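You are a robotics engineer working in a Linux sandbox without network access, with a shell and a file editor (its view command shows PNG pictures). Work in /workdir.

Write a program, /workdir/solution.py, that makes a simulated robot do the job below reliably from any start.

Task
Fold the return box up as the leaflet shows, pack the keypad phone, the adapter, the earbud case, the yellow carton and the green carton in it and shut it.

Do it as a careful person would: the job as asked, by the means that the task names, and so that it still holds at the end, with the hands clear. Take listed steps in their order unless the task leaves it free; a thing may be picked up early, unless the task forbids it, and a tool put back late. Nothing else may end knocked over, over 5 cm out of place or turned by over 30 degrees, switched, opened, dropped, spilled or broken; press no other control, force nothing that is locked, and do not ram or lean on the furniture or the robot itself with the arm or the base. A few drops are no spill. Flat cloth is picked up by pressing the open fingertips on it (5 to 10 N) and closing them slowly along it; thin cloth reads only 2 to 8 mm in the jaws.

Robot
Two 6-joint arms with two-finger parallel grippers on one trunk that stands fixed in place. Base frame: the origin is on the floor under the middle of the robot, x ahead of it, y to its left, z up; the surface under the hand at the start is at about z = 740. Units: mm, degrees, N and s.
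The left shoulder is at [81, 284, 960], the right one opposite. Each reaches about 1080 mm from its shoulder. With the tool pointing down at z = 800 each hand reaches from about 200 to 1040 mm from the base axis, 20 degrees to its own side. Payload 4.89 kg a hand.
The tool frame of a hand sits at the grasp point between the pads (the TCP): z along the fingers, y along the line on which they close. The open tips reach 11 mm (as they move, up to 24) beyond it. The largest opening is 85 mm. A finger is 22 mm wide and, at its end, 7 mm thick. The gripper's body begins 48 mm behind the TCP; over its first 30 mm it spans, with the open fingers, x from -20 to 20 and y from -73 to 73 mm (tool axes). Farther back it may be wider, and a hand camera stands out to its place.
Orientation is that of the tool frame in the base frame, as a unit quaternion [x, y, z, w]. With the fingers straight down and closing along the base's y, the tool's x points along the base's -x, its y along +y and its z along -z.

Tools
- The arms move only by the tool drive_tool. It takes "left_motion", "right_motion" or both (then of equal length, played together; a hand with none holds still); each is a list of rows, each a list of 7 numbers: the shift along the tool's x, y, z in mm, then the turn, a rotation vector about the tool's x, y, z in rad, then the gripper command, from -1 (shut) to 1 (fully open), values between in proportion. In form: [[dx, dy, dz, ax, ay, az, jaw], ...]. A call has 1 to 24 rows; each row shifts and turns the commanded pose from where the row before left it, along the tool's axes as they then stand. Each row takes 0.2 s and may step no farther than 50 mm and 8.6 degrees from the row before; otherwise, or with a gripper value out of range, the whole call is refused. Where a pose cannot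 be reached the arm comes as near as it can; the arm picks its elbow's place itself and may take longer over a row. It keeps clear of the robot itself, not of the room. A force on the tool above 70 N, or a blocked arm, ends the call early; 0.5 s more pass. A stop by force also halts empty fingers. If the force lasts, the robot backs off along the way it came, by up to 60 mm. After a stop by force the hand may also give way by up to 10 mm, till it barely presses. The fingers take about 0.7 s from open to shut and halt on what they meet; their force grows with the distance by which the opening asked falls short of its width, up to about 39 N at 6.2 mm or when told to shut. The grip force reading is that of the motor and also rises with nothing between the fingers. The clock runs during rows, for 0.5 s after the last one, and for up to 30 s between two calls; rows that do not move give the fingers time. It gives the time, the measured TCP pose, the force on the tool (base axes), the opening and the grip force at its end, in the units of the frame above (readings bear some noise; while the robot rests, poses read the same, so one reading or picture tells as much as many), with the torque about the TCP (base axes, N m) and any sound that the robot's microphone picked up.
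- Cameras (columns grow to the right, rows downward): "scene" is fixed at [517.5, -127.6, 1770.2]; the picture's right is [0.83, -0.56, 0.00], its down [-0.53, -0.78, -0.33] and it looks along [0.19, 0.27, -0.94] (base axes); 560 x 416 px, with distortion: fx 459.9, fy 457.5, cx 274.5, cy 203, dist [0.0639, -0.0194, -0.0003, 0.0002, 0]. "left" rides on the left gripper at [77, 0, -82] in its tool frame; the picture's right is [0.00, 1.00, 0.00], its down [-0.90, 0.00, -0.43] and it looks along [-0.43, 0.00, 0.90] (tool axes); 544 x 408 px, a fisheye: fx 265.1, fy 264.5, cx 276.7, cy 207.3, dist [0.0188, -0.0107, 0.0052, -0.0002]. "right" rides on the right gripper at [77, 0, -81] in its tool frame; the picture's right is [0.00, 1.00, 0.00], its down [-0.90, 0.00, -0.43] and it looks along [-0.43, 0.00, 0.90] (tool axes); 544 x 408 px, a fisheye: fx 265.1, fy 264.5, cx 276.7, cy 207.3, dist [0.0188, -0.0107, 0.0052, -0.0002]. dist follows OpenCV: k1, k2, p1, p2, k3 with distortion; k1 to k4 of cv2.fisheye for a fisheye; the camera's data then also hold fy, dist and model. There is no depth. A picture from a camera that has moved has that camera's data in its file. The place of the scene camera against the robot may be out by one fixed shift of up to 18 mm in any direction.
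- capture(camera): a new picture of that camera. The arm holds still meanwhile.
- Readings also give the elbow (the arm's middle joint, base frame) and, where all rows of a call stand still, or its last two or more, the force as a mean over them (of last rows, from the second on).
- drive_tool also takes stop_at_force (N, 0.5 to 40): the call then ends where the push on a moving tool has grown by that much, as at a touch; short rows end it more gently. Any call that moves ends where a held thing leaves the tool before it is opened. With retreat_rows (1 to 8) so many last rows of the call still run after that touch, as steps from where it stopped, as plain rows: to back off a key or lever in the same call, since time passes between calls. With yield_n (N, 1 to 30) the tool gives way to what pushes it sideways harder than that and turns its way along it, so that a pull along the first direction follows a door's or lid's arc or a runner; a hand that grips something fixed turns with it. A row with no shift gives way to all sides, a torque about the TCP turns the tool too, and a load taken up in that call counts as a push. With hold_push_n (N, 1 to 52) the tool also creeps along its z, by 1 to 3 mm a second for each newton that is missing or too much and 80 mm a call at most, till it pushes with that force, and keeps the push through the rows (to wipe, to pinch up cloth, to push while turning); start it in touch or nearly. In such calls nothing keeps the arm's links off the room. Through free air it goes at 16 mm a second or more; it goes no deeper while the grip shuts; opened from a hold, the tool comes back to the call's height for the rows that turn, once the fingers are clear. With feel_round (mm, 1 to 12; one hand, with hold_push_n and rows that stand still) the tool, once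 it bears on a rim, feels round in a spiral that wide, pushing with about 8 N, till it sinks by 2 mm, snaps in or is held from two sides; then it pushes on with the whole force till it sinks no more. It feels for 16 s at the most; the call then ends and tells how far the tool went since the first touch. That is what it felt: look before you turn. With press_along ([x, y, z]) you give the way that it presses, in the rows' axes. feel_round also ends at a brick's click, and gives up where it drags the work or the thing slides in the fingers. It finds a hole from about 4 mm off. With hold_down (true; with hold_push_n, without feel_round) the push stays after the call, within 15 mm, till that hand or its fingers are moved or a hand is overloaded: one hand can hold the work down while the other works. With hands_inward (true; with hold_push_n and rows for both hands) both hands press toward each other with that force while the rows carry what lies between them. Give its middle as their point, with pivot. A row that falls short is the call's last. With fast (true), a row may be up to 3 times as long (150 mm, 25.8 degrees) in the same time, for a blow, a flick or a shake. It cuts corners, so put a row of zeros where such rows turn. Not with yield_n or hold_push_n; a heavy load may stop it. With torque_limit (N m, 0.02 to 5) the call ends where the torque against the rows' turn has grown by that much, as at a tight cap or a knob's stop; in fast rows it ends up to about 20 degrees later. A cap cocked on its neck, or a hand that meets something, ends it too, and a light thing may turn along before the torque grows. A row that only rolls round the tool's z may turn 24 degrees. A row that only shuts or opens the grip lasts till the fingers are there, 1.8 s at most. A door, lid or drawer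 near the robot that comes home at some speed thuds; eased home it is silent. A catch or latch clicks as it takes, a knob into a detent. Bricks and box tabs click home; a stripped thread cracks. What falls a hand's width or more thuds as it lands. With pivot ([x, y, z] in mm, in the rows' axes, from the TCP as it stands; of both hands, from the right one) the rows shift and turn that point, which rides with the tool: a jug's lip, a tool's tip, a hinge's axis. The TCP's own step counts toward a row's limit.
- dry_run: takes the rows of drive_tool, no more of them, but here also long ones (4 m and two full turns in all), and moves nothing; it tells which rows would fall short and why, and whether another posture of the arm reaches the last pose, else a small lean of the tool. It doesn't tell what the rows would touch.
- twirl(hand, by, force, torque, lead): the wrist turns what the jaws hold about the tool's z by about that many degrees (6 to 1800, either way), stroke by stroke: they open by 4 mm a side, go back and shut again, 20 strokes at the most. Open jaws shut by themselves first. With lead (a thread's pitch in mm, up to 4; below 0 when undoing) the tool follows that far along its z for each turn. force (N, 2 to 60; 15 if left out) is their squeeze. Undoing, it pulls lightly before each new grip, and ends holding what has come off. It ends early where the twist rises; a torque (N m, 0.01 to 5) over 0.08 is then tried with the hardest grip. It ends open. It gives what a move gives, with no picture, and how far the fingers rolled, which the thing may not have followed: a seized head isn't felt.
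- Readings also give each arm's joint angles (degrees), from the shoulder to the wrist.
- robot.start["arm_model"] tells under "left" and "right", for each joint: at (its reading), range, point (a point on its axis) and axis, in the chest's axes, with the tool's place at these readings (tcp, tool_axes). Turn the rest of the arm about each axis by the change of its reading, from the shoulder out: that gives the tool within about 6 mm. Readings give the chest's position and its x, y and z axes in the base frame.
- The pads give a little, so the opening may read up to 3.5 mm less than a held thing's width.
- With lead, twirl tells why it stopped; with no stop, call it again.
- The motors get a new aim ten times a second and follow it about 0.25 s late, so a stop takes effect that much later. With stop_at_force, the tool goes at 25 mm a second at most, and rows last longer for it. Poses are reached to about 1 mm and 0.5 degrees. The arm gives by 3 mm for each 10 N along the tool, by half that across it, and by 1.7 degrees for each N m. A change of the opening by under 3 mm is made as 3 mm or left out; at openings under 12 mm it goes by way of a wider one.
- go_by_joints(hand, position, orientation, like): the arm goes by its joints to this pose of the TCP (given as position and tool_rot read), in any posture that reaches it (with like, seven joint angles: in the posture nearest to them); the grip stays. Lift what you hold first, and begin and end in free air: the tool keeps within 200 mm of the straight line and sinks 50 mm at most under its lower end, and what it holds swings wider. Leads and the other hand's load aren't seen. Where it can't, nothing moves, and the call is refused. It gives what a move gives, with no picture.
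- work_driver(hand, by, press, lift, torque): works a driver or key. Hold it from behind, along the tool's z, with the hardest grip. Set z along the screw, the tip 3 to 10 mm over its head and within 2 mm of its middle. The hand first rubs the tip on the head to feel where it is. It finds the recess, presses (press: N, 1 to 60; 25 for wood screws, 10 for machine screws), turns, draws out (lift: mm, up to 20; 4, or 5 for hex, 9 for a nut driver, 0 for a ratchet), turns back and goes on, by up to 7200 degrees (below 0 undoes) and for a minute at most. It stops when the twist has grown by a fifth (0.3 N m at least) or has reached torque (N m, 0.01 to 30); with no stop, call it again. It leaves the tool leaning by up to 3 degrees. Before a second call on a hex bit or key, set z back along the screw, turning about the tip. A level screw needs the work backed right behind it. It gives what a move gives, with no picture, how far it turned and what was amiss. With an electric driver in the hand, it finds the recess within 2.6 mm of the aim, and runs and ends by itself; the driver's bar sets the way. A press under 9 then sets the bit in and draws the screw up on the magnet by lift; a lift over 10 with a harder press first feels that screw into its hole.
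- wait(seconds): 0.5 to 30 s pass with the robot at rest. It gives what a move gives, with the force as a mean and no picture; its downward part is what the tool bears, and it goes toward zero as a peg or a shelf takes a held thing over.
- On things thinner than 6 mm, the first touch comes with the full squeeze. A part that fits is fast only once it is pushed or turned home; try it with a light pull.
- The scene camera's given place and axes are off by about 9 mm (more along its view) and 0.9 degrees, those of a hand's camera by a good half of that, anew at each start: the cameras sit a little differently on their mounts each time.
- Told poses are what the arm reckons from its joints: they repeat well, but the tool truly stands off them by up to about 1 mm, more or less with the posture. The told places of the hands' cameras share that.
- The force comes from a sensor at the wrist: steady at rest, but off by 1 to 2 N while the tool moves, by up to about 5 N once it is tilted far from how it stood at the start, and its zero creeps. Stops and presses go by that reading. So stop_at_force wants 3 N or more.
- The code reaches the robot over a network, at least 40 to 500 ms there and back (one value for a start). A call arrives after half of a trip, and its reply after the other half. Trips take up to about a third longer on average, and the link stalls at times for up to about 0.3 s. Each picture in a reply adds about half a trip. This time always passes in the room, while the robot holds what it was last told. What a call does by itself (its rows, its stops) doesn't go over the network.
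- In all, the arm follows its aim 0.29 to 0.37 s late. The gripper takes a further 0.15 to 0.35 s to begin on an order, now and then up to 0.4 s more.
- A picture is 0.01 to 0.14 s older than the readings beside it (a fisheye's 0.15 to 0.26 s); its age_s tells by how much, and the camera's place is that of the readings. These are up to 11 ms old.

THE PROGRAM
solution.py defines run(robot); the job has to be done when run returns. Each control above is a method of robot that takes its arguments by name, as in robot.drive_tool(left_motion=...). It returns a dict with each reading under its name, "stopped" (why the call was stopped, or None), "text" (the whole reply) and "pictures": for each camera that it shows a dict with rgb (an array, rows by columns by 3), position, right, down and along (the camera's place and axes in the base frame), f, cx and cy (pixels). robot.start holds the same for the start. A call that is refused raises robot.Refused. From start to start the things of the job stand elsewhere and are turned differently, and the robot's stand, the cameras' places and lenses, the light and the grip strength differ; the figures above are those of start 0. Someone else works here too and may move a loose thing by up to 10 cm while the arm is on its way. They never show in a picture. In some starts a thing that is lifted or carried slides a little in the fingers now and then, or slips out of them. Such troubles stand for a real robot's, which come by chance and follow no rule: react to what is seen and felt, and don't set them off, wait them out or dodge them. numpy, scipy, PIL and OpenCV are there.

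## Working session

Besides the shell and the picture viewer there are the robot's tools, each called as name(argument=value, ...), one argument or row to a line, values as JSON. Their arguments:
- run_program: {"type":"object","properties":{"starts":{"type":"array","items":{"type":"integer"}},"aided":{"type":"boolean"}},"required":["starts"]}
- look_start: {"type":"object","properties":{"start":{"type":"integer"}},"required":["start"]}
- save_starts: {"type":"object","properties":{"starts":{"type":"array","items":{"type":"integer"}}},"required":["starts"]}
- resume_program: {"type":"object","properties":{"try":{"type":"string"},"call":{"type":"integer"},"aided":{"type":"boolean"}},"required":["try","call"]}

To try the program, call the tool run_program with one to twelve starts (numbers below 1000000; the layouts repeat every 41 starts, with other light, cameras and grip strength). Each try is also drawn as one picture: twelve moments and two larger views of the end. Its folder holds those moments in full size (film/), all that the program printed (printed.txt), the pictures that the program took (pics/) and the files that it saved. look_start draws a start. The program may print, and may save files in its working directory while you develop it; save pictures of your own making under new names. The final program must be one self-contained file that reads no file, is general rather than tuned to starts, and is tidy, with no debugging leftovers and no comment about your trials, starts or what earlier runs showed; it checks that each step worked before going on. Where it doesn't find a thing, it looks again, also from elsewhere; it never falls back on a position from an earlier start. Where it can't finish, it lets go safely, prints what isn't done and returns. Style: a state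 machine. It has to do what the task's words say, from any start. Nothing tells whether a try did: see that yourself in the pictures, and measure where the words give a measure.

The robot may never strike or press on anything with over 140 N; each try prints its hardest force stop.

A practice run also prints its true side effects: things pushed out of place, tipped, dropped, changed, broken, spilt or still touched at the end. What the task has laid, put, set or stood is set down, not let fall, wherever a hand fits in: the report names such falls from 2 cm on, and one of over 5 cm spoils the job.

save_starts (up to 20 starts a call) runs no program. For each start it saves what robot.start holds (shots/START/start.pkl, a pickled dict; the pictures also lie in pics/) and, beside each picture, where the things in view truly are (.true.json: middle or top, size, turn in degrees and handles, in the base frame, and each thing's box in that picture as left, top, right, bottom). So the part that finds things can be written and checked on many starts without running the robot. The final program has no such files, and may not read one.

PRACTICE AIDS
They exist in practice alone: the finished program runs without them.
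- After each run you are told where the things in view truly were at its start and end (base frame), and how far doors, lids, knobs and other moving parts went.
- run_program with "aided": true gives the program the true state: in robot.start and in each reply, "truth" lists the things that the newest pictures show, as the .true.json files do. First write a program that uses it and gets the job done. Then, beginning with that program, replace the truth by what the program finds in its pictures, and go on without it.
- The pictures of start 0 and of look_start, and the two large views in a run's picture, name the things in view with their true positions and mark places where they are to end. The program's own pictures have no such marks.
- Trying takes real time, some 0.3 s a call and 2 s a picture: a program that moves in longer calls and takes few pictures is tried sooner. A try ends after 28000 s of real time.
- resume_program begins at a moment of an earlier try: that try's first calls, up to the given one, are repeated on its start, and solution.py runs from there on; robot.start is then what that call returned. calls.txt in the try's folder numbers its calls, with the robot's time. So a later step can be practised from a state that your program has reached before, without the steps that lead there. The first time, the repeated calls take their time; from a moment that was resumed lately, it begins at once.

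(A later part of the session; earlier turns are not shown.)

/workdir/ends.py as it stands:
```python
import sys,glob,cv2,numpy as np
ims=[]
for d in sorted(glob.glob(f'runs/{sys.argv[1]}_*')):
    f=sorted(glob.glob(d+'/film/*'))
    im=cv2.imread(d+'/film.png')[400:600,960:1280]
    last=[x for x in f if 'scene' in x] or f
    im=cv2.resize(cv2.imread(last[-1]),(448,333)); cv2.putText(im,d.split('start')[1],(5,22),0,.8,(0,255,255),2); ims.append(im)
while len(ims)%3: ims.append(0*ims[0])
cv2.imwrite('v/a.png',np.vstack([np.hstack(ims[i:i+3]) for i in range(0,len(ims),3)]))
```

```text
truly, at the start (base frame, mm): return box middle [619.0, -16.0, 741.0], turned -82.0 degrees; keypad phone middle [669.0, -247.0, 748.0], turned -68.0 degrees; return box inside top [620.0, -15.0, 743.0], turned -82.0 degrees; adapter middle [668.0, 267.0, 749.0], turned -11.0 degrees; earbud case middle [811.0, 307.0, 749.0], turned 78.0 degrees; yellow carton middle [802.0, -221.0, 749.0], turned 118.0 degrees; green carton middle [549.0, 191.0, 748.0], turned 15.0 degrees; return box right front ear middle [557.0, -168.0, 741.0], turned to 0.0 degrees (shut 90.0, open 0.0); return box left side middle [598.0, 125.0, 741.0], turned to 0.0 degrees (shut 90.0, open 0.0); return box left front ear middle [516.0, 113.0, 741.0], turned to 0.0 degrees (shut 90.0, open 0.0); return box right side middle [639.0, -156.0, 741.0], turned to 0.0 degrees (shut 90.0, open 0.0); return box left back ear middle [678.0, 136.0, 741.0], turned to 0.0 degrees (shut 90.0, open 0.0); return box wall top middle [515.0, -31.0, 741.0], turned to -0.0 degrees (shut 90.0, open 0.0); return box inner wall middle [492.0, -34.0, 741.0], turned to -0.0 degrees (shut 90.0, open 0.0); return box front wall middle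 [538.0, -28.0, 741.0], turned to -0.0 degrees (shut 90.0, open 0.0); return box right back ear middle [719.0, -144.0, 741.0], turned to 0.0 degrees (shut 90.0, open 0.0)
truly, at the end (base frame, mm): return box middle [627.0, 2.0, 741.0], turned -90.0 degrees; keypad phone middle [654.0, -48.0, 751.0], turned -1.0 degrees; return box inside top [629.0, 2.0, 743.0], turned -90.0 degrees; adapter middle [604.0, -1.0, 752.0], turned -1.0 degrees; earbud case middle [602.0, -69.0, 752.0], turned 91.0 degrees; yellow carton middle [657.0, 53.0, 752.0], turned 179.0 degrees; green carton middle [605.0, 68.0, 751.0], turned 0.0 degrees; return box left side middle [628.0, 123.0, 762.0], turned to 91.0 degrees (shut 90.0, open 0.0); return box left lid wing middle [633.0, 116.0, 768.0], turned to 99.6 degrees (shut 90.0, open 0.0); return box right side middle [626.0, -119.0, 762.0], turned to 91.0 degrees (shut 90.0, open 0.0); return box right lid wing middle [631.0, -113.0, 768.0], turned to 99.7 degrees (shut 90.0, open 0.0); return box left back ear middle [685.0, 99.0, 761.0], turned to 89.4 degrees (shut 90.0, open 0.0); return box right back ear middle [684.0, -96.0, 761.0], turned to 89.4 degrees (shut 90.0, open 0.0); return box wall top middle [569.0, 2.0, 783.0], turned to 83.2 degrees (shut 90.0, open 0.0); return box lid middle [634.0, 2.0, 783.0], turned to 92.7 degrees (shut 90.0, open 0.0); return box lid flap middle [578.0, 2.0, 767.0], turned to 86.5 degrees (shut 90.0, open 0.0)
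truly, parts that move: return box right front ear turns from 90 (shut) to 0 (open) degrees: 0 at the start, -78.9 to 157.4 on the way, 89.5 at the end; return box left side turns from 90 (shut) to 0 (open) degrees: 0 at the start, 0 to 160.8 on the way, 91 at the end; return box left front ear turns from 90 (shut) to 0 (open) degrees: 0 at the start, -78.9 to 159.2 on the way, 89.5 at the end; return box right side turns from 90 (shut) to 0 (open) degrees: 0 at the start, 0 to 160.8 on the way, 91 at the end; return box left back ear turns from 90 (shut) to 0 (open) degrees: 0 at the start, -78.9 to 157.1 on the way, 89.4 at the end; return box wall top turns from 90 (shut) to 0 (open) degrees: -0 at the start, -0 to 98.9 on the way, 83.2 at the end; return box inner wall turns from 90 (shut) to 0 (open) degrees: -0 at the start, -0 to 108.9 on the way, 95.8 at the end; return box front wall turns from 90 (shut) to 0 (open) degrees: -0 at the start, -0 to 91.8 on the way, 89.3 at the end
The box is folded, packed and shut.

start 1203: the program ran to its end; ended at 748 s after 388 calls; force stops 0; side effects: none; picture: runs/097_start1203/film.png
truly, at the start (base frame, mm): return box middle [745.0, -4.0, 741.0], turned -98.0 degrees; keypad phone middle [723.0, -313.0, 748.0], turned 39.0 degrees; return box inside top [747.0, -4.0, 743.0], turned -98.0 degrees; adapter middle [896.0, 256.0, 749.0], turned -175.0 degrees; earbud case middle [735.0, 213.0, 749.0], turned -113.0 degrees; yellow carton middle [895.0, -261.0, 749.0], turned -76.0 degrees; green carton middle [769.0, 293.0, 748.0], turned 9.0 degrees; return box left front ear middle [683.0, 148.0, 741.0], turned to 0.0 degrees (shut 90.0, open 0.0); return box right front ear middle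 [643.0, -133.0, 741.0], turned to 0.0 degrees (shut 90.0, open 0.0); return box inner wall middle [618.0, 14.0, 741.0], turned to -0.0 degrees (shut 90.0, open 0.0); return box left side middle [765.0, 137.0, 741.0], turned to 0.0 degrees (shut 90.0, open 0.0); return box wall top middle [641.0, 11.0, 741.0], turned to -0.0 degrees (shut 90.0, open 0.0); return box front wall middle [665.0, 8.0, 741.0], turned to -0.0 degrees (shut 90.0, open 0.0); return box right side middle [725.0, -145.0, 741.0], turned to 0.0 degrees (shut 90.0, open 0.0); return box left back ear middle [845.0, 126.0, 741.0], turned to 0.0 degrees (shut 90.0, open 0.0); return box right back ear middle [805.0, -155.0, 741.0], turned to 0.0 degrees (shut 90.0, open 0.0)
truly, at the end (base frame, mm): return box middle [705.0, 2.0, 741.0], turned -91.0 degrees; keypad phone middle [731.0, -48.0, 751.0], turned -1.0 degrees; return box inside top [707.0, 2.0, 743.0], turned -91.0 degrees; adapter middle [683.0, -1.0, 752.0], turned 179.0 degrees; earbud case middle [681.0, -70.0, 752.0], turned -91.0 degrees; yellow carton middle [735.0, 56.0, 752.0], turned -2.0 degrees; green carton middle [684.0, 69.0, 751.0], turned 0.0 degrees; return box left side middle [707.0, 123.0, 762.0], turned to 90.8 degrees (shut 90.0, open 0.0); return box right side middle [703.0, -119.0, 762.0], turned to 91.3 degrees (shut 90.0, open 0.0); return box left lid wing middle [711.0, 116.0, 768.0], turned to 98.8 degrees (shut 90.0, open 0.0); return box right lid wing middle [708.0, -113.0, 768.0], turned to 98.7 degrees (shut 90.0, open 0.0); return box right back ear middle [761.0, -97.0, 761.0], turned to 89.4 degrees (shut 90.0, open 0.0); return box left back ear middle [764.0, 99.0, 762.0], turned to 89.3 degrees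 (shut 90.0, open 0.0); return box wall top middle [648.0, 2.0, 783.0], turned to 82.5 degrees (shut 90.0, open 0.0); return box front wall middle [644.0, 3.0, 762.0], turned to 89.3 degrees (shut 90.0, open 0.0); return box lid flap middle [656.0, 2.0, 767.0], turned to 86.6 degrees (shut 90.0, open 0.0)
truly, parts that move: return box left front ear turns from 90 (shut) to 0 (open) degrees: 0 at the start, -78.9 to 157.3 on the way, 89.5 at the end; return box right front ear turns from 90 (shut) to 0 (open) degrees: 0 at the start, -78.9 to 156.5 on the way, 89.5 at the end; return box inner wall turns from 90 (shut) to 0 (open) degrees: -0 at the start, -0 to 109.1 on the way, 96.5 at the end; return box left side turns from 90 (shut) to 0 (open) degrees: 0 at the start, 0 to 160.9 on the way, 90.8 at the end; return box wall top turns from 90 (shut) to 0 (open) degrees: -0 at the start, -0.1 to 99.1 on the way, 82.5 at the end; return box front wall turns from 90 (shut) to 0 (open) degrees: -0 at the start, -0 to 91.7 on the way, 89.3 at the end; return box right side turns from 90 (shut) to 0 (open) degrees: 0 at the start, 0 to 160.9 on the way, 91.3 at the end; return box left back ear turns from 90 (shut) to 0 (open) degrees: 0 at the start, -78.9 to 158.1 on the way, 89.3 at the end
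Trouble in clearing room for the blank: the earbud case slipped out of the fingers
The box is folded, packed and shut.

start 5678: the program ran to its end; ended at 781 s after 441 calls; force stops 0; side effects: none; picture: runs/097_start5678/film.png
truly, at the start (base frame, mm): return box middle [781.0, 5.0, 741.0], turned -101.0 degrees; keypad phone middle [895.0, -391.0, 748.0], turned 143.0 degrees; return box inside top [783.0, 5.0, 743.0], turned -101.0 degrees; adapter middle [836.0, 337.0, 749.0], turned 28.0 degrees; earbud case middle [683.0, 224.0, 749.0], turned -31.0 degrees; yellow carton middle [797.0, -224.0, 749.0], turned -100.0 degrees; green carton middle [805.0, 241.0, 748.0], turned 74.0 degrees; return box right front ear middle [672.0, -117.0, 741.0], turned to 0.0 degrees (shut 90.0, open 0.0); return box right side middle [753.0, -134.0, 741.0], turned to 0.0 degrees (shut 90.0, open 0.0); return box left front ear middle [728.0, 161.0, 741.0], turned to 0.0 degrees (shut 90.0, open 0.0); return box right back ear middle [832.0, -150.0, 741.0], turned to 0.0 degrees (shut 90.0, open 0.0); return box inner wall middle [655.0, 31.0, 741.0], turned to -0.0 degrees (shut 90.0, open 0.0); return box wall top middle [678.0, 26.0, 741.0], turned to -0.0 degrees (shut 90.0, open 0.0); return box left side middle [810.0, 145.0, 741.0], turned to 0.0 degrees (shut 90.0, open 0.0); return box front wall middle [702.0, 22.0, 741.0], turned to -0.0 degrees (shut 90.0, open 0.0); return box right lid wing middle [912.0, -156.0, 741.0], turned to 0.0 degrees (shut 90.0, open 0.0)
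truly, at the end (base frame, mm): return box middle [734.0, 0.0, 741.0], turned -91.0 degrees; keypad phone middle [762.0, -51.0, 751.0], turned 179.0 degrees; return box inside top [736.0, 0.0, 743.0], turned -91.0 degrees; adapter middle [709.0, -4.0, 752.0], turned -1.0 degrees; earbud case middle [711.0, -73.0, 752.0], turned -90.0 degrees; yellow carton middle [765.0, 52.0, 752.0], turned 179.0 degrees; green carton middle [713.0, 66.0, 751.0], turned -1.0 degrees; return box left side middle [735.0, 121.0, 762.0], turned to 90.9 degrees (shut 90.0, open 0.0); return box right side middle [732.0, -121.0, 762.0], turned to 91.0 degrees (shut 90.0, open 0.0); return box left lid wing middle [740.0, 115.0, 768.0], turned to 98.7 degrees (shut 90.0, open 0.0); return box right lid wing middle [737.0, -115.0, 768.0], turned to 98.7 degrees (shut 90.0, open 0.0); return box right back ear middle [790.0, -98.0, 761.0], turned to 89.4 degrees (shut 90.0, open 0.0); return box left back ear middle [793.0, 97.0, 761.0], turned to 89.3 degrees (shut 90.0, open 0.0); return box wall top middle [676.0, 1.0, 783.0], turned to 81.9 degrees (shut 90.0, open 0.0)
truly, parts that move: return box right front ear turns from 90 (shut) to 0 (open) degrees: 0 at the start, -78.9 to 156.4 on the way, 89.5 at the end; return box right side turns from 90 (shut) to 0 (open) degrees: 0 at the start, 0 to 161 on the way, 91 at the end; return box left front ear turns from 90 (shut) to 0 (open) degrees: 0 at the start, -78.9 to 157.3 on the way, 89.5 at the end; return box right back ear turns from 90 (shut) to 0 (open) degrees: 0 at the start, -78.9 to 158.9 on the way, 89.4 at the end; return box inner wall turns from 90 (shut) to 0 (open) degrees: -0 at the start, -0 to 109.1 on the way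, 97.1 at the end; return box wall top turns from 90 (shut) to 0 (open) degrees: -0 at the start, -0.6 to 98.9 on the way, 81.9 at the end; return box left side turns from 90 (shut) to 0 (open) degrees: 0 at the start, 0 to 161.1 on the way, 90.9 at the end; return box front wall turns from 90 (shut) to 0 (open) degrees: -0 at the start, -0.1 to 91.9 on the way, 89.3 at the end
Trouble in folding the lid's flap: the flap slipped off the finger
The box is folded, packed and shut.
```

```bash
cd /workdir && md5sum solution.py && cp -r src src_097 && cp solution.py final_097.py && wc -l solution.py && python ends.py 097 && ls v | head
```

```text
ed63d164e52cb5bfb7ca3917e804beca  solution.py
1697 solution.py
a.png
m0.png
m12.png
m18.png
m6.png
s0.png
```

View /workdir/v/a.png

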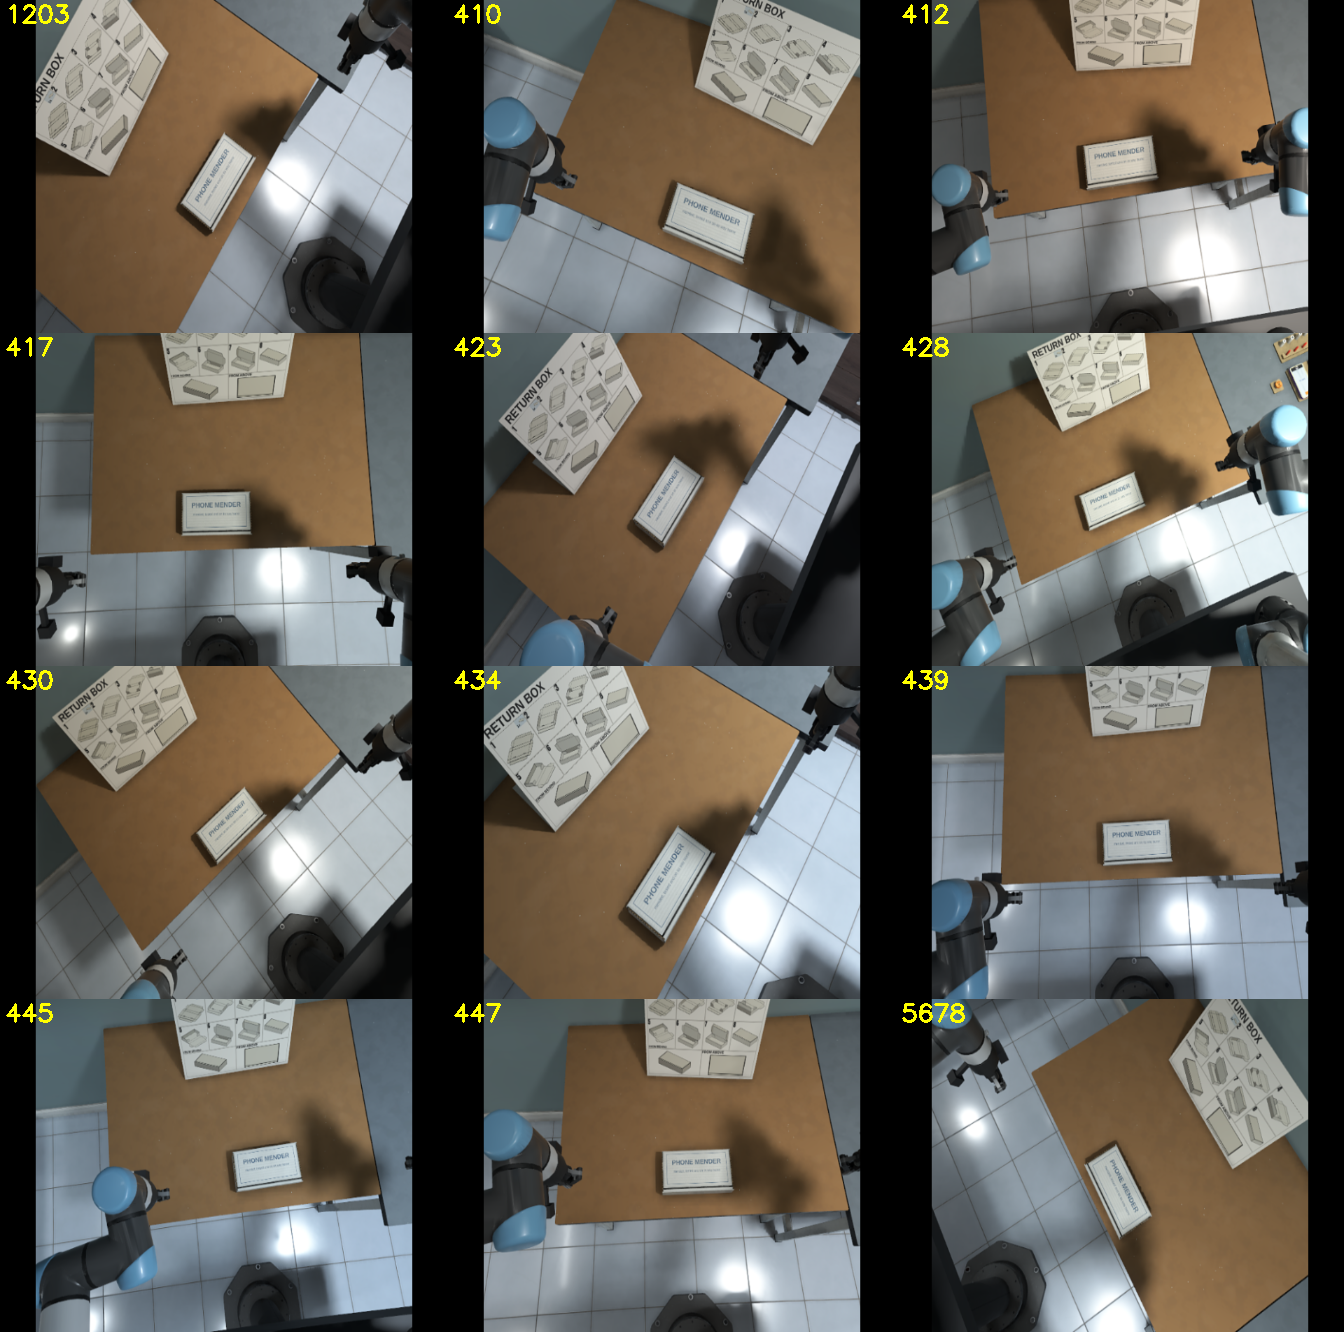

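```bash
cd /workdir && sed -n 1,420p solution.py
```

```text
"""Folds the return box, packs five things in it and shuts it.

Units are mm, degrees, N and s. Places on the box are given in the box frame: the origin lies on the
table under the middle of the bottom, X runs to the right and Y from the front wall toward the lid.
"""
import re
from collections import Counter, namedtuple
from functools import partial
from itertools import product

import cv2
import numpy as np
from scipy.optimize import least_squares
from scipy.spatial.transform import Rotation

UP = np.array([0.0, 0.0, 1.0])
FINGER_TIP = 24.0          # reach of the shut fingertips beyond the TCP
FINGER_HALF = (11.0, 7.0)  # half size of the shut fingertips along the tool's x and y
FULL_OPENING = 85.0
SIDE_STIFFNESS = 2.7       # N for each mm that the hand gives across the tool

Pose = namedtuple("Pose", "place turn opening")


class Trouble(Exception):
    """A step that did not work."""


def sin(angle):
    return np.sin(np.radians(angle))


def cos(angle):
    return np.cos(np.radians(angle))


def ray(angle):
    return np.stack([cos(angle), sin(angle)], -1)


def wrap(angle, period=360.0):
    return (angle + period / 2) % period - period / 2


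def spin_about_z(angle):
    return Rotation.from_rotvec(UP * angle, degrees=True)


TOOL_DOWN = Rotation.from_quat([0, 1, 0, 0])


def attitude(spin=0.0, lean=(0.0, 0.0)):
    """The tool pointing down, its camera spun from the robot's side, its wrist leaning toward (x, y)."""
    return Rotation.from_rotvec([-lean[1], lean[0], 0], degrees=True) * spin_about_z(spin) * TOOL_DOWN


def spin_and_lean(turn):
    """The inverse of attitude, as one array."""
    back = -turn.apply(UP)
    lean = back[:2] / max(np.hypot(*back[:2]), 1e-9) * np.degrees(np.arccos(np.clip(back[2], -1, 1)))
    return np.array([(turn * attitude(0, lean).inv()).as_rotvec(degrees=True) @ back, *lean])


def tip_reach(opening):
    """How far the fingertips stand beyond the TCP: they swing back as they open."""
    return FINGER_TIP - 0.96 * (56.95 - np.sqrt(57.15 ** 2 - (opening / 2 - 4.9) ** 2))


class Frame:
    """A place and a heading on the table."""

    def __init__(self, x, y, z, yaw):
        self.origin = np.array([x, y, z], float)
        self.yaw = float(yaw)
        self.turn = spin_about_z(yaw)

    def to_base(self, points):
        points = np.asarray(points, float)
        if points.shape[-1] == 2:
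            points = np.concatenate([points, 0 * points[..., :1]], -1)
        return points @ self.turn.as_matrix().T + self.origin

    def to_local(self, points):
        return (np.asarray(points, float) - self.origin) @ self.turn.as_matrix()

    def attitude(self, spin=0.0, lean=(0.0, 0.0)):
        """As attitude(), with the camera starting on this frame's -Y side."""
        return self.turn * attitude(spin + 90, lean)

    def finger(self, point, spin=0.0, lean=(0.0, 0.0), rim=(0, 0)):
        """The pose that puts the shut fingertips at point: their middle, or their rim toward (X, Y)."""
        turn = self.attitude(spin, lean)
        toward = turn.inv().apply(self.turn.apply([rim[0], rim[1], 0]))[:2]
        tip = np.where(np.abs(toward) > 0.5, np.sign(toward), 0) * FINGER_HALF
        return Pose(self.to_base(point) - turn.apply([*tip, FINGER_TIP]), turn, 0.0)

    def jaws(self, x, front, rear, side):
        """The pose that puts the two fingertips at front and rear, both (Y, z), with the camera on side."""
        front, rear = np.array(front, float), np.array(rear, float)
        across = rear - front
        opening = np.hypot(*across)
        turn = self.attitude(90 * side, (0, -np.degrees(np.arctan2(across[1], across[0]))))
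        middle = self.to_base([x, *(front + rear) / 2])
        return Pose(middle - turn.apply(UP * tip_reach(opening)), turn, opening)


def shifted(pose, shift):
    return pose._replace(place=pose.place + np.asarray(shift, float))


class Arm:
    """One arm: its readings, and the pose that it was last told to take."""

    def __init__(self, rig, name, side):
        self.rig, self.name, self.side = rig, name, side
        self.shoulder = np.array([60.0, -420 * side, 1020])  # the point about which the stretched arm swings
        self.aim = self.pose._replace(opening=FULL_OPENING if self.width > 80 else self.width * (self.width > 2))
        self.holding_down = False
        self.load = None  # the item that is being carried

    @property
    def pose(self):
        reading = self.rig.reading
        return Pose(np.array(reading[self.name + "_position"], float),
                    Rotation.from_quat(reading[self.name + "_tool_rot"]), self.width)

    @property
    def width(self):
        return float(self.rig.reading[self.name + "_gripper_width"])

    @property
    def force(self):
        return np.array(self.rig.reading[self.name + "_wrist_force"], float)

    def take_aim_from_reading(self):
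        self.aim = self.pose._replace(opening=self.aim.opening)

    def reach_margin(self, pose):
        """How far short of full stretch the arm stays at this pose."""
        return 925 - np.linalg.norm(pose.place - pose.turn.apply(UP * 250) - self.shoulder)

    def within_reach(self, pose):
        """The pose, drawn in toward the shoulder as far as need be."""
        inward = (self.shoulder - pose.place) * [1, 1, 0]
        return shifted(pose, inward / np.linalg.norm(inward) * max(0, 15 - self.reach_margin(pose)))

    def move(self, *poses, **options):
        return self.rig.move({self: list(poses)}, **options)

    def travel(self, *poses):
        self.rig.travel({self: list(poses)})

    def grip(self, opening):
        self.move(self.aim._replace(opening=opening))

    def lift(self, height, shift=(0, 0, 0)):
        """Goes straight up off whatever the hand presses on, then by shift."""
        self.take_aim_from_reading()
        top = shifted(self.aim, UP * height)
        self.holding_down = False
        self.move(top)
        self.take_aim_from_reading()
        if np.any(shift) or top.place[2] - self.aim.place[2] > 30:
            self.travel(shifted(top, shift))

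    def touch(self, pose, force=4):
        """Moves toward pose till the hand meets something; tells whether it did."""
        return self.move(pose, stop_at_force=force)

    def hold_down(self, force):
        down = self.aim.turn.inv().apply(-UP)
        self.move(self.aim, dwell=6, hold_push_n=force, hold_down=True, press_along=[float(v) for v in down])
        self.holding_down = True


class Rig:
    """The robot: turns poses into rows for drive_tool and keeps the newest reading."""

    def __init__(self, robot):
        self.robot = robot
        self.reading = robot.start
        self.clicks = 0
        self.left, self.right = Arm(self, "left", -1), Arm(self, "right", 1)
        self.arms = (self.left, self.right)

    def arm(self, side):
        return self.right if side > 0 else self.left

    def note(self, reply):
        self.reading = reply
        self.clicks += sum(line.count("click") for line in reply["text"].split("\n") if line.startswith("heard"))
        return reply

    def wait(self, seconds):
        self.note(self.robot.wait(seconds=seconds))

    @staticmethod
    def row(start, end):
        return [float(value) for value in (*start.turn.inv().apply(end.place - start.place),
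                                           *(start.turn.inv() * end.turn).as_rotvec(),
                                           np.clip(2 * end.opening / FULL_OPENING - 1, -1, 1))]

    @staticmethod
    def stations(paths, step):
        """For each arm, the poses at which its rows end."""
        stations = {arm: [] for arm in paths}
        for k in range(len(next(iter(paths.values())))):
            legs = {arm: (path[k - 1] if k else arm.aim, path[k]) for arm, path in paths.items()}
            spins = {arm: (a.turn.inv() * b.turn).as_rotvec() for arm, (a, b) in legs.items()}
            count = max(*(np.linalg.norm(b.place - a.place) / step for a, b in legs.values()),
                        *(np.degrees(np.linalg.norm(spin)) / 8.4 for spin in spins.values()), 1)
            for arm, (a, b) in legs.items():
                stations[arm] += [Pose(a.place + part * (b.place - a.place),
                                       a.turn * Rotation.from_rotvec(part * spins[arm]), b.opening)
                                  for part in np.linspace(0, 1, int(np.ceil(count - 1e-6)) + 1)[1:]]
        return stations

    def move(self, paths, step=48.0, dwell=0, **options):
        """Moves the arms together through their poses; tells whether a touch ended the move."""
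        ahead = {arm: [*path, *path[-1:] * dwell] for arm, path in paths.items()}
        while all(ahead.values()):
            ahead = self.stations(ahead, step)
            motions = {arm.name + "_motion": [self.row(*leg) for leg in zip([arm.aim, *path], path[:24])]
                       for arm, path in ahead.items()}
            reply = self.note(self.robot.drive_tool(**motions, **options))
            stopped, short = reply["stopped"] or "", "out of reach" in reply["text"]
            row = re.search(r"row (\d+)", stopped)
            for arm, path in ahead.items():
                done = min(int(row[1]) if row else 24, len(path))
                line = path[done - 1].place - arm.aim.place
                if "on the row's line" in stopped and len(paths[arm]) == 1 and line @ line > 0.01:
                    part = (arm.pose.place - arm.aim.place) @ line / (line @ line)
                    arm.aim = path[done - 1]._replace(place=arm.aim.place + part * line)
                else:
                    arm.aim = path[done - 1]
                    if stopped or short or "hold_push_n" in options:
                        arm.take_aim_from_reading()
                ahead[arm] = path[done:]
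            if short:
                raise Trouble("a pose is out of reach")
            if "left the tool" in stopped:
                for arm in paths:
                    if arm.load:
                        raise Trouble(f"the {arm.load.name} slipped out of the fingers")
            elif stopped:
                if "stop_at_force" not in options:
                    raise Trouble("the arm was stopped: " + stopped)
                return True
        return False

    def travel(self, paths):
        """Moves through free air, the wrists spinning the way that keeps them off their ends."""
        fine = {arm: [] for arm in paths}
        for k in range(len(next(iter(paths.values())))):
            legs = {arm: (path[k - 1] if k else arm.aim, path[k]) for arm, path in paths.items()}
            angles = {arm: (spin_and_lean(a.turn), spin_and_lean(b.turn)) for arm, (a, b) in legs.items()}
            count = max(*(np.linalg.norm(b.place - a.place) / 47 for a, b in legs.values()),
                        *(np.linalg.norm(b - a) / 8 for a, b in angles.values()), 1)
            for part in np.linspace(0, 1, int(np.ceil(count)) + 1)[1:]:
                for arm, (a, b) in legs.items():
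                    spin, *lean = angles[arm][0] + part * (angles[arm][1] - angles[arm][0])
                    fine[arm].append(Pose(a.place + part * (b.place - a.place), attitude(spin, lean), b.opening))
        self.move(fine)
        for arm in paths:
            miss = arm.pose.place - arm.aim.place
            twist = (arm.pose.turn * arm.aim.turn.inv()).as_rotvec()
            if np.linalg.norm(miss) > 1.5 or np.degrees(np.linalg.norm(twist)) > 0.7:
                arm.take_aim_from_reading()
            else:
                arm.aim = Pose(arm.aim.place + miss / 2, Rotation.from_rotvec(twist / 2) * arm.aim.turn,
                               arm.aim.opening)



# ---------------------------------------------------------------------------------------------- seeing

TABLE_Z = 740.0
CARD = 3.0   # thickness of the card
CELL = 4.0   # size of a cell of the table's map
GRID = np.stack(np.meshgrid(np.arange(200, 1400, CELL), np.arange(-720, 720, CELL), indexing="ij"), -1)
MOUNT_SPREAD = np.array([5.0, 5.0, 5.0, 0.6, 0.6, 0.6])  # how far off a hand's camera may sit, and be turned

# The rims of the box's panels on its right half, from front to back, and how high each stands.
RIMS = {
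    "inner wall": ([(0, -146.5), (49, -146.5), (51, -149.2), (84, -149.2), (86, -146.5), (115.3, -146.5),
                    (117.8, -109.3)], CARD),
    "front ear": ([(123.7, -109.3), (150.5, -109.3), (160.3, -89), (160.3, -57.5)], CARD),
    "side": ([(161.8, -57.5), (161.8, 57.5)], CARD),
    "back ear": ([(160.3, 57.5), (160.3, 86), (150.5, 106), (123.7, 106)], CARD),
    "wing": ([(118, 108), (128, 111), (138, 121), (150, 144), (150, 194), (118, 206)], CARD),
    "flap": ([(111.5, 213), (101.5, 246), (0, 246)], CARD),
    "flat front wall": ([(122.3, -101), (122.3, -66)], CARD),
    "flat back wall": ([(121.6, 66), (121.6, 101)], CARD),
    "raised front": ([(0, -61.4), (120, -61.4)], 44.3),
    "raised side": ([(121.4, -55), (121.4, 55)], 41.7),
    "raised wing": ([(111.3, 140), (111.3, 194)], 33.5),
    "raised flap": ([(101.5, 233.2), (0, 233.2)], 27.8),
}
FLAT_BLANK = ("inner wall", "front ear", "side", "back ear", "wing", "flap")
BLANK_SHAPE = np.array([point for name in FLAT_BLANK for point in RIMS[name][0]], float)
BLANK_SHAPE = np.concatenate([BLANK_SHAPE, BLANK_SHAPE[::-1] * [-1, 1]])

CARD_EDGES = (("card", "table"),)

Outline = namedtuple("Outline", "points normals heights")


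def outline_of(lines, spacing, margin):
    """Evenly spread points along (corners, height) lines that run counterclockwise round a thing."""
    parts = []
    for corners, height in lines:
        for a, b in zip(np.array(corners[:-1], float), np.array(corners[1:], float)):
            length = np.linalg.norm(b - a)
            if length > 2 * margin:
                along, count = (b - a) / length, max(1, round((length - 2 * margin) / spacing))
                parts += [(a + along * (margin + (length - 2 * margin) * (k + 0.5) / count),
                           (along[1], -along[0]), height) for k in range(count)]
    return Outline(*map(np.array, zip(*parts)))


def both(*names):
    """These rims on the left and on the right."""
    return set(product(names, (-1, 1)))


def own(arm, *names):
    """These rims on the arm's side."""
    return set(product(names, [arm.side]))


def box_outline(rims):
    lines = [([(x * side, y) for x, y in RIMS[name][0][::side]], RIMS[name][1]) for name, side in sorted(rims)]
    return outline_of(lines, 5.0, 2.0)


def rounded_shape(size, radius):
    """The corners of a rectangle with rounded corners, counterclockwise."""
    return np.array([(np.array(size[:2]) / 2 - radius) * np.sign(ray(45 + quarter)) + radius * ray(quarter + angle)
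                     for quarter in range(0, 360, 90) for angle in np.linspace(0, 90, 2 + int(radius / 4))])


def patch(xs, ys, zs=(0,)):
    return np.array([[(x, y, z) for x in xs for y in ys for z in zs]], float)


def on_map(*shapes, margin=0.0):
    """The cells of the table's map that these polygons cover, grown by margin."""
    cells = np.zeros(GRID.shape[:2], np.uint8)
    for shape in shapes:
        cv2.fillPoly(cells, [np.round((shape[:, 1::-1] - GRID[0, 0, ::-1]) / CELL).astype(np.int32)], 1)
    return distance_to(cells > 0) <= margin


def distance_to(cells):
    return CELL * cv2.distanceTransform(np.uint8(~cells), cv2.DIST_L2, cv2.DIST_MASK_PRECISE)


class Picture:
    """A picture of a hand's camera. Its colours are told against the table's, which cancels tint and shade."""

    def __init__(self, data, mount):
        self.mount = mount
        self.place = np.array(data["position"], float)
        self.axes = np.array([data["right"], data["down"], data["along"]], float)
        self.focal, self.centre = np.array([data["f"], data["fy"]]), np.array([data["cx"], data["cy"]])
        self.dist = np.array(data["dist"][:4], float)
        self.rgb = np.float32(data["rgb"])
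        logs = np.log(cv2.GaussianBlur(self.rgb, (0, 0), 0.7) + 4)
        red, blue, light = logs[..., 0] - logs[..., 1], logs[..., 2] - logs[..., 1], logs.mean(-1)
        brown = (red > 0.12) & (red < 0.6) & (blue < -0.22) & (blue > -0.9) & (light > 3.8)
        if brown.sum() < 1500:
            raise Trouble("a picture shows no table")
        red, blue, light = (layer - np.median(layer[brown]) for layer in (red, blue, light))
        rows, columns = np.indices(light.shape)
        clear = np.hypot(columns - self.centre[0], rows - self.centre[1]) < 1.07 * self.focal[0]
        clear[[0, -1]] = clear[:, [0, -1]] = False
        table = np.float32((np.hypot(red / 0.12, blue / 0.18) < 1) & (light > -1.5) & clear)
        grey = (abs(red + 0.28) < 0.15) & (abs(blue - 0.37) < 0.18)
        shade = cv2.blur(table * light, (41, 41)) / (cv2.blur(table, (41, 41)) + 0.01)
        dark = ((grey & (light - shade < -0.1)) | (light < -1.3)) & (table == 0)
        _, blobs = cv2.connectedComponents(np.uint8(dark | ~clear))
        fingers = (blobs == blobs[0, 0]) & (rows > self.centre[1] + 30)
        glossy = grey & (light - shade < 0.35)
        red_clipped = (self.rgb[..., 0] > 250) & (self.rgb[..., 1] < 240)
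        specks = cv2.blur(cv2.morphologyEx(light, cv2.MORPH_TOPHAT, np.ones((7, 7))), (3, 3))
        kinds = {
            "table": table > 0,
            "thing": table == 0,
            "card": grey & (light > -0.55),
            "green": (red < -0.48) & (blue < 0.3),
            "yellow": (red < -0.06) & (red > -0.42) & (blue < -0.16) & (light - shade > -0.6),
            "pink": (red > -0.1) & (blue > 0.33) & (light > -0.5) | red_clipped & (blue > 0.45),
            "blue": (red < -0.25) & (blue > 0.58),
            "black": (dark | glossy) & ~fingers & (blue < 0.58) & (red > -0.48),
            "bright mark": np.clip(specks / 0.3, 0, 1),
        }
        self.kinds = {name: np.float32(kind * clear) for name, kind in kinds.items()}
        self.kinds |= {"not " + name: clear - kind for name, kind in self.kinds.items()}
        self.kinds |= {"darker": (0.5 - 2 * light) * clear, "lighter": (0.5 + 2 * light) * clear}

    def project(self, points, mount=None):
        mount = self.mount if mount is None else mount
        turn = Rotation.from_rotvec(mount[3:], degrees=True).as_matrix()
        x, y, z = np.moveaxis(((points - self.place) @ self.axes.T - mount[:3]) @ turn, -1, 0)
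        radius = np.hypot(x, y) + 1e-9
        angle = np.minimum(np.arctan2(radius, z), 1.5)
        scale = angle * np.polyval([*self.dist[::-1], 1], angle ** 2) / radius
        return np.stack([x * scale, y * scale], -1) * self.focal + self.centre

    @staticmethod
    def read(layer, pixels):
        return cv2.remap(layer, np.float32(pixels), None, cv2.INTER_LINEAR)

    def shows(self, kind, points):
        """How much each of these points (rows by columns by 3) looks like that kind of surface."""
        return self.read(self.kinds[kind], self.project(points))

    def mapped(self, kind, height):
        return self.shows(kind, np.dstack([GRID, np.full(GRID.shape[:2], TABLE_Z + height)]))
```

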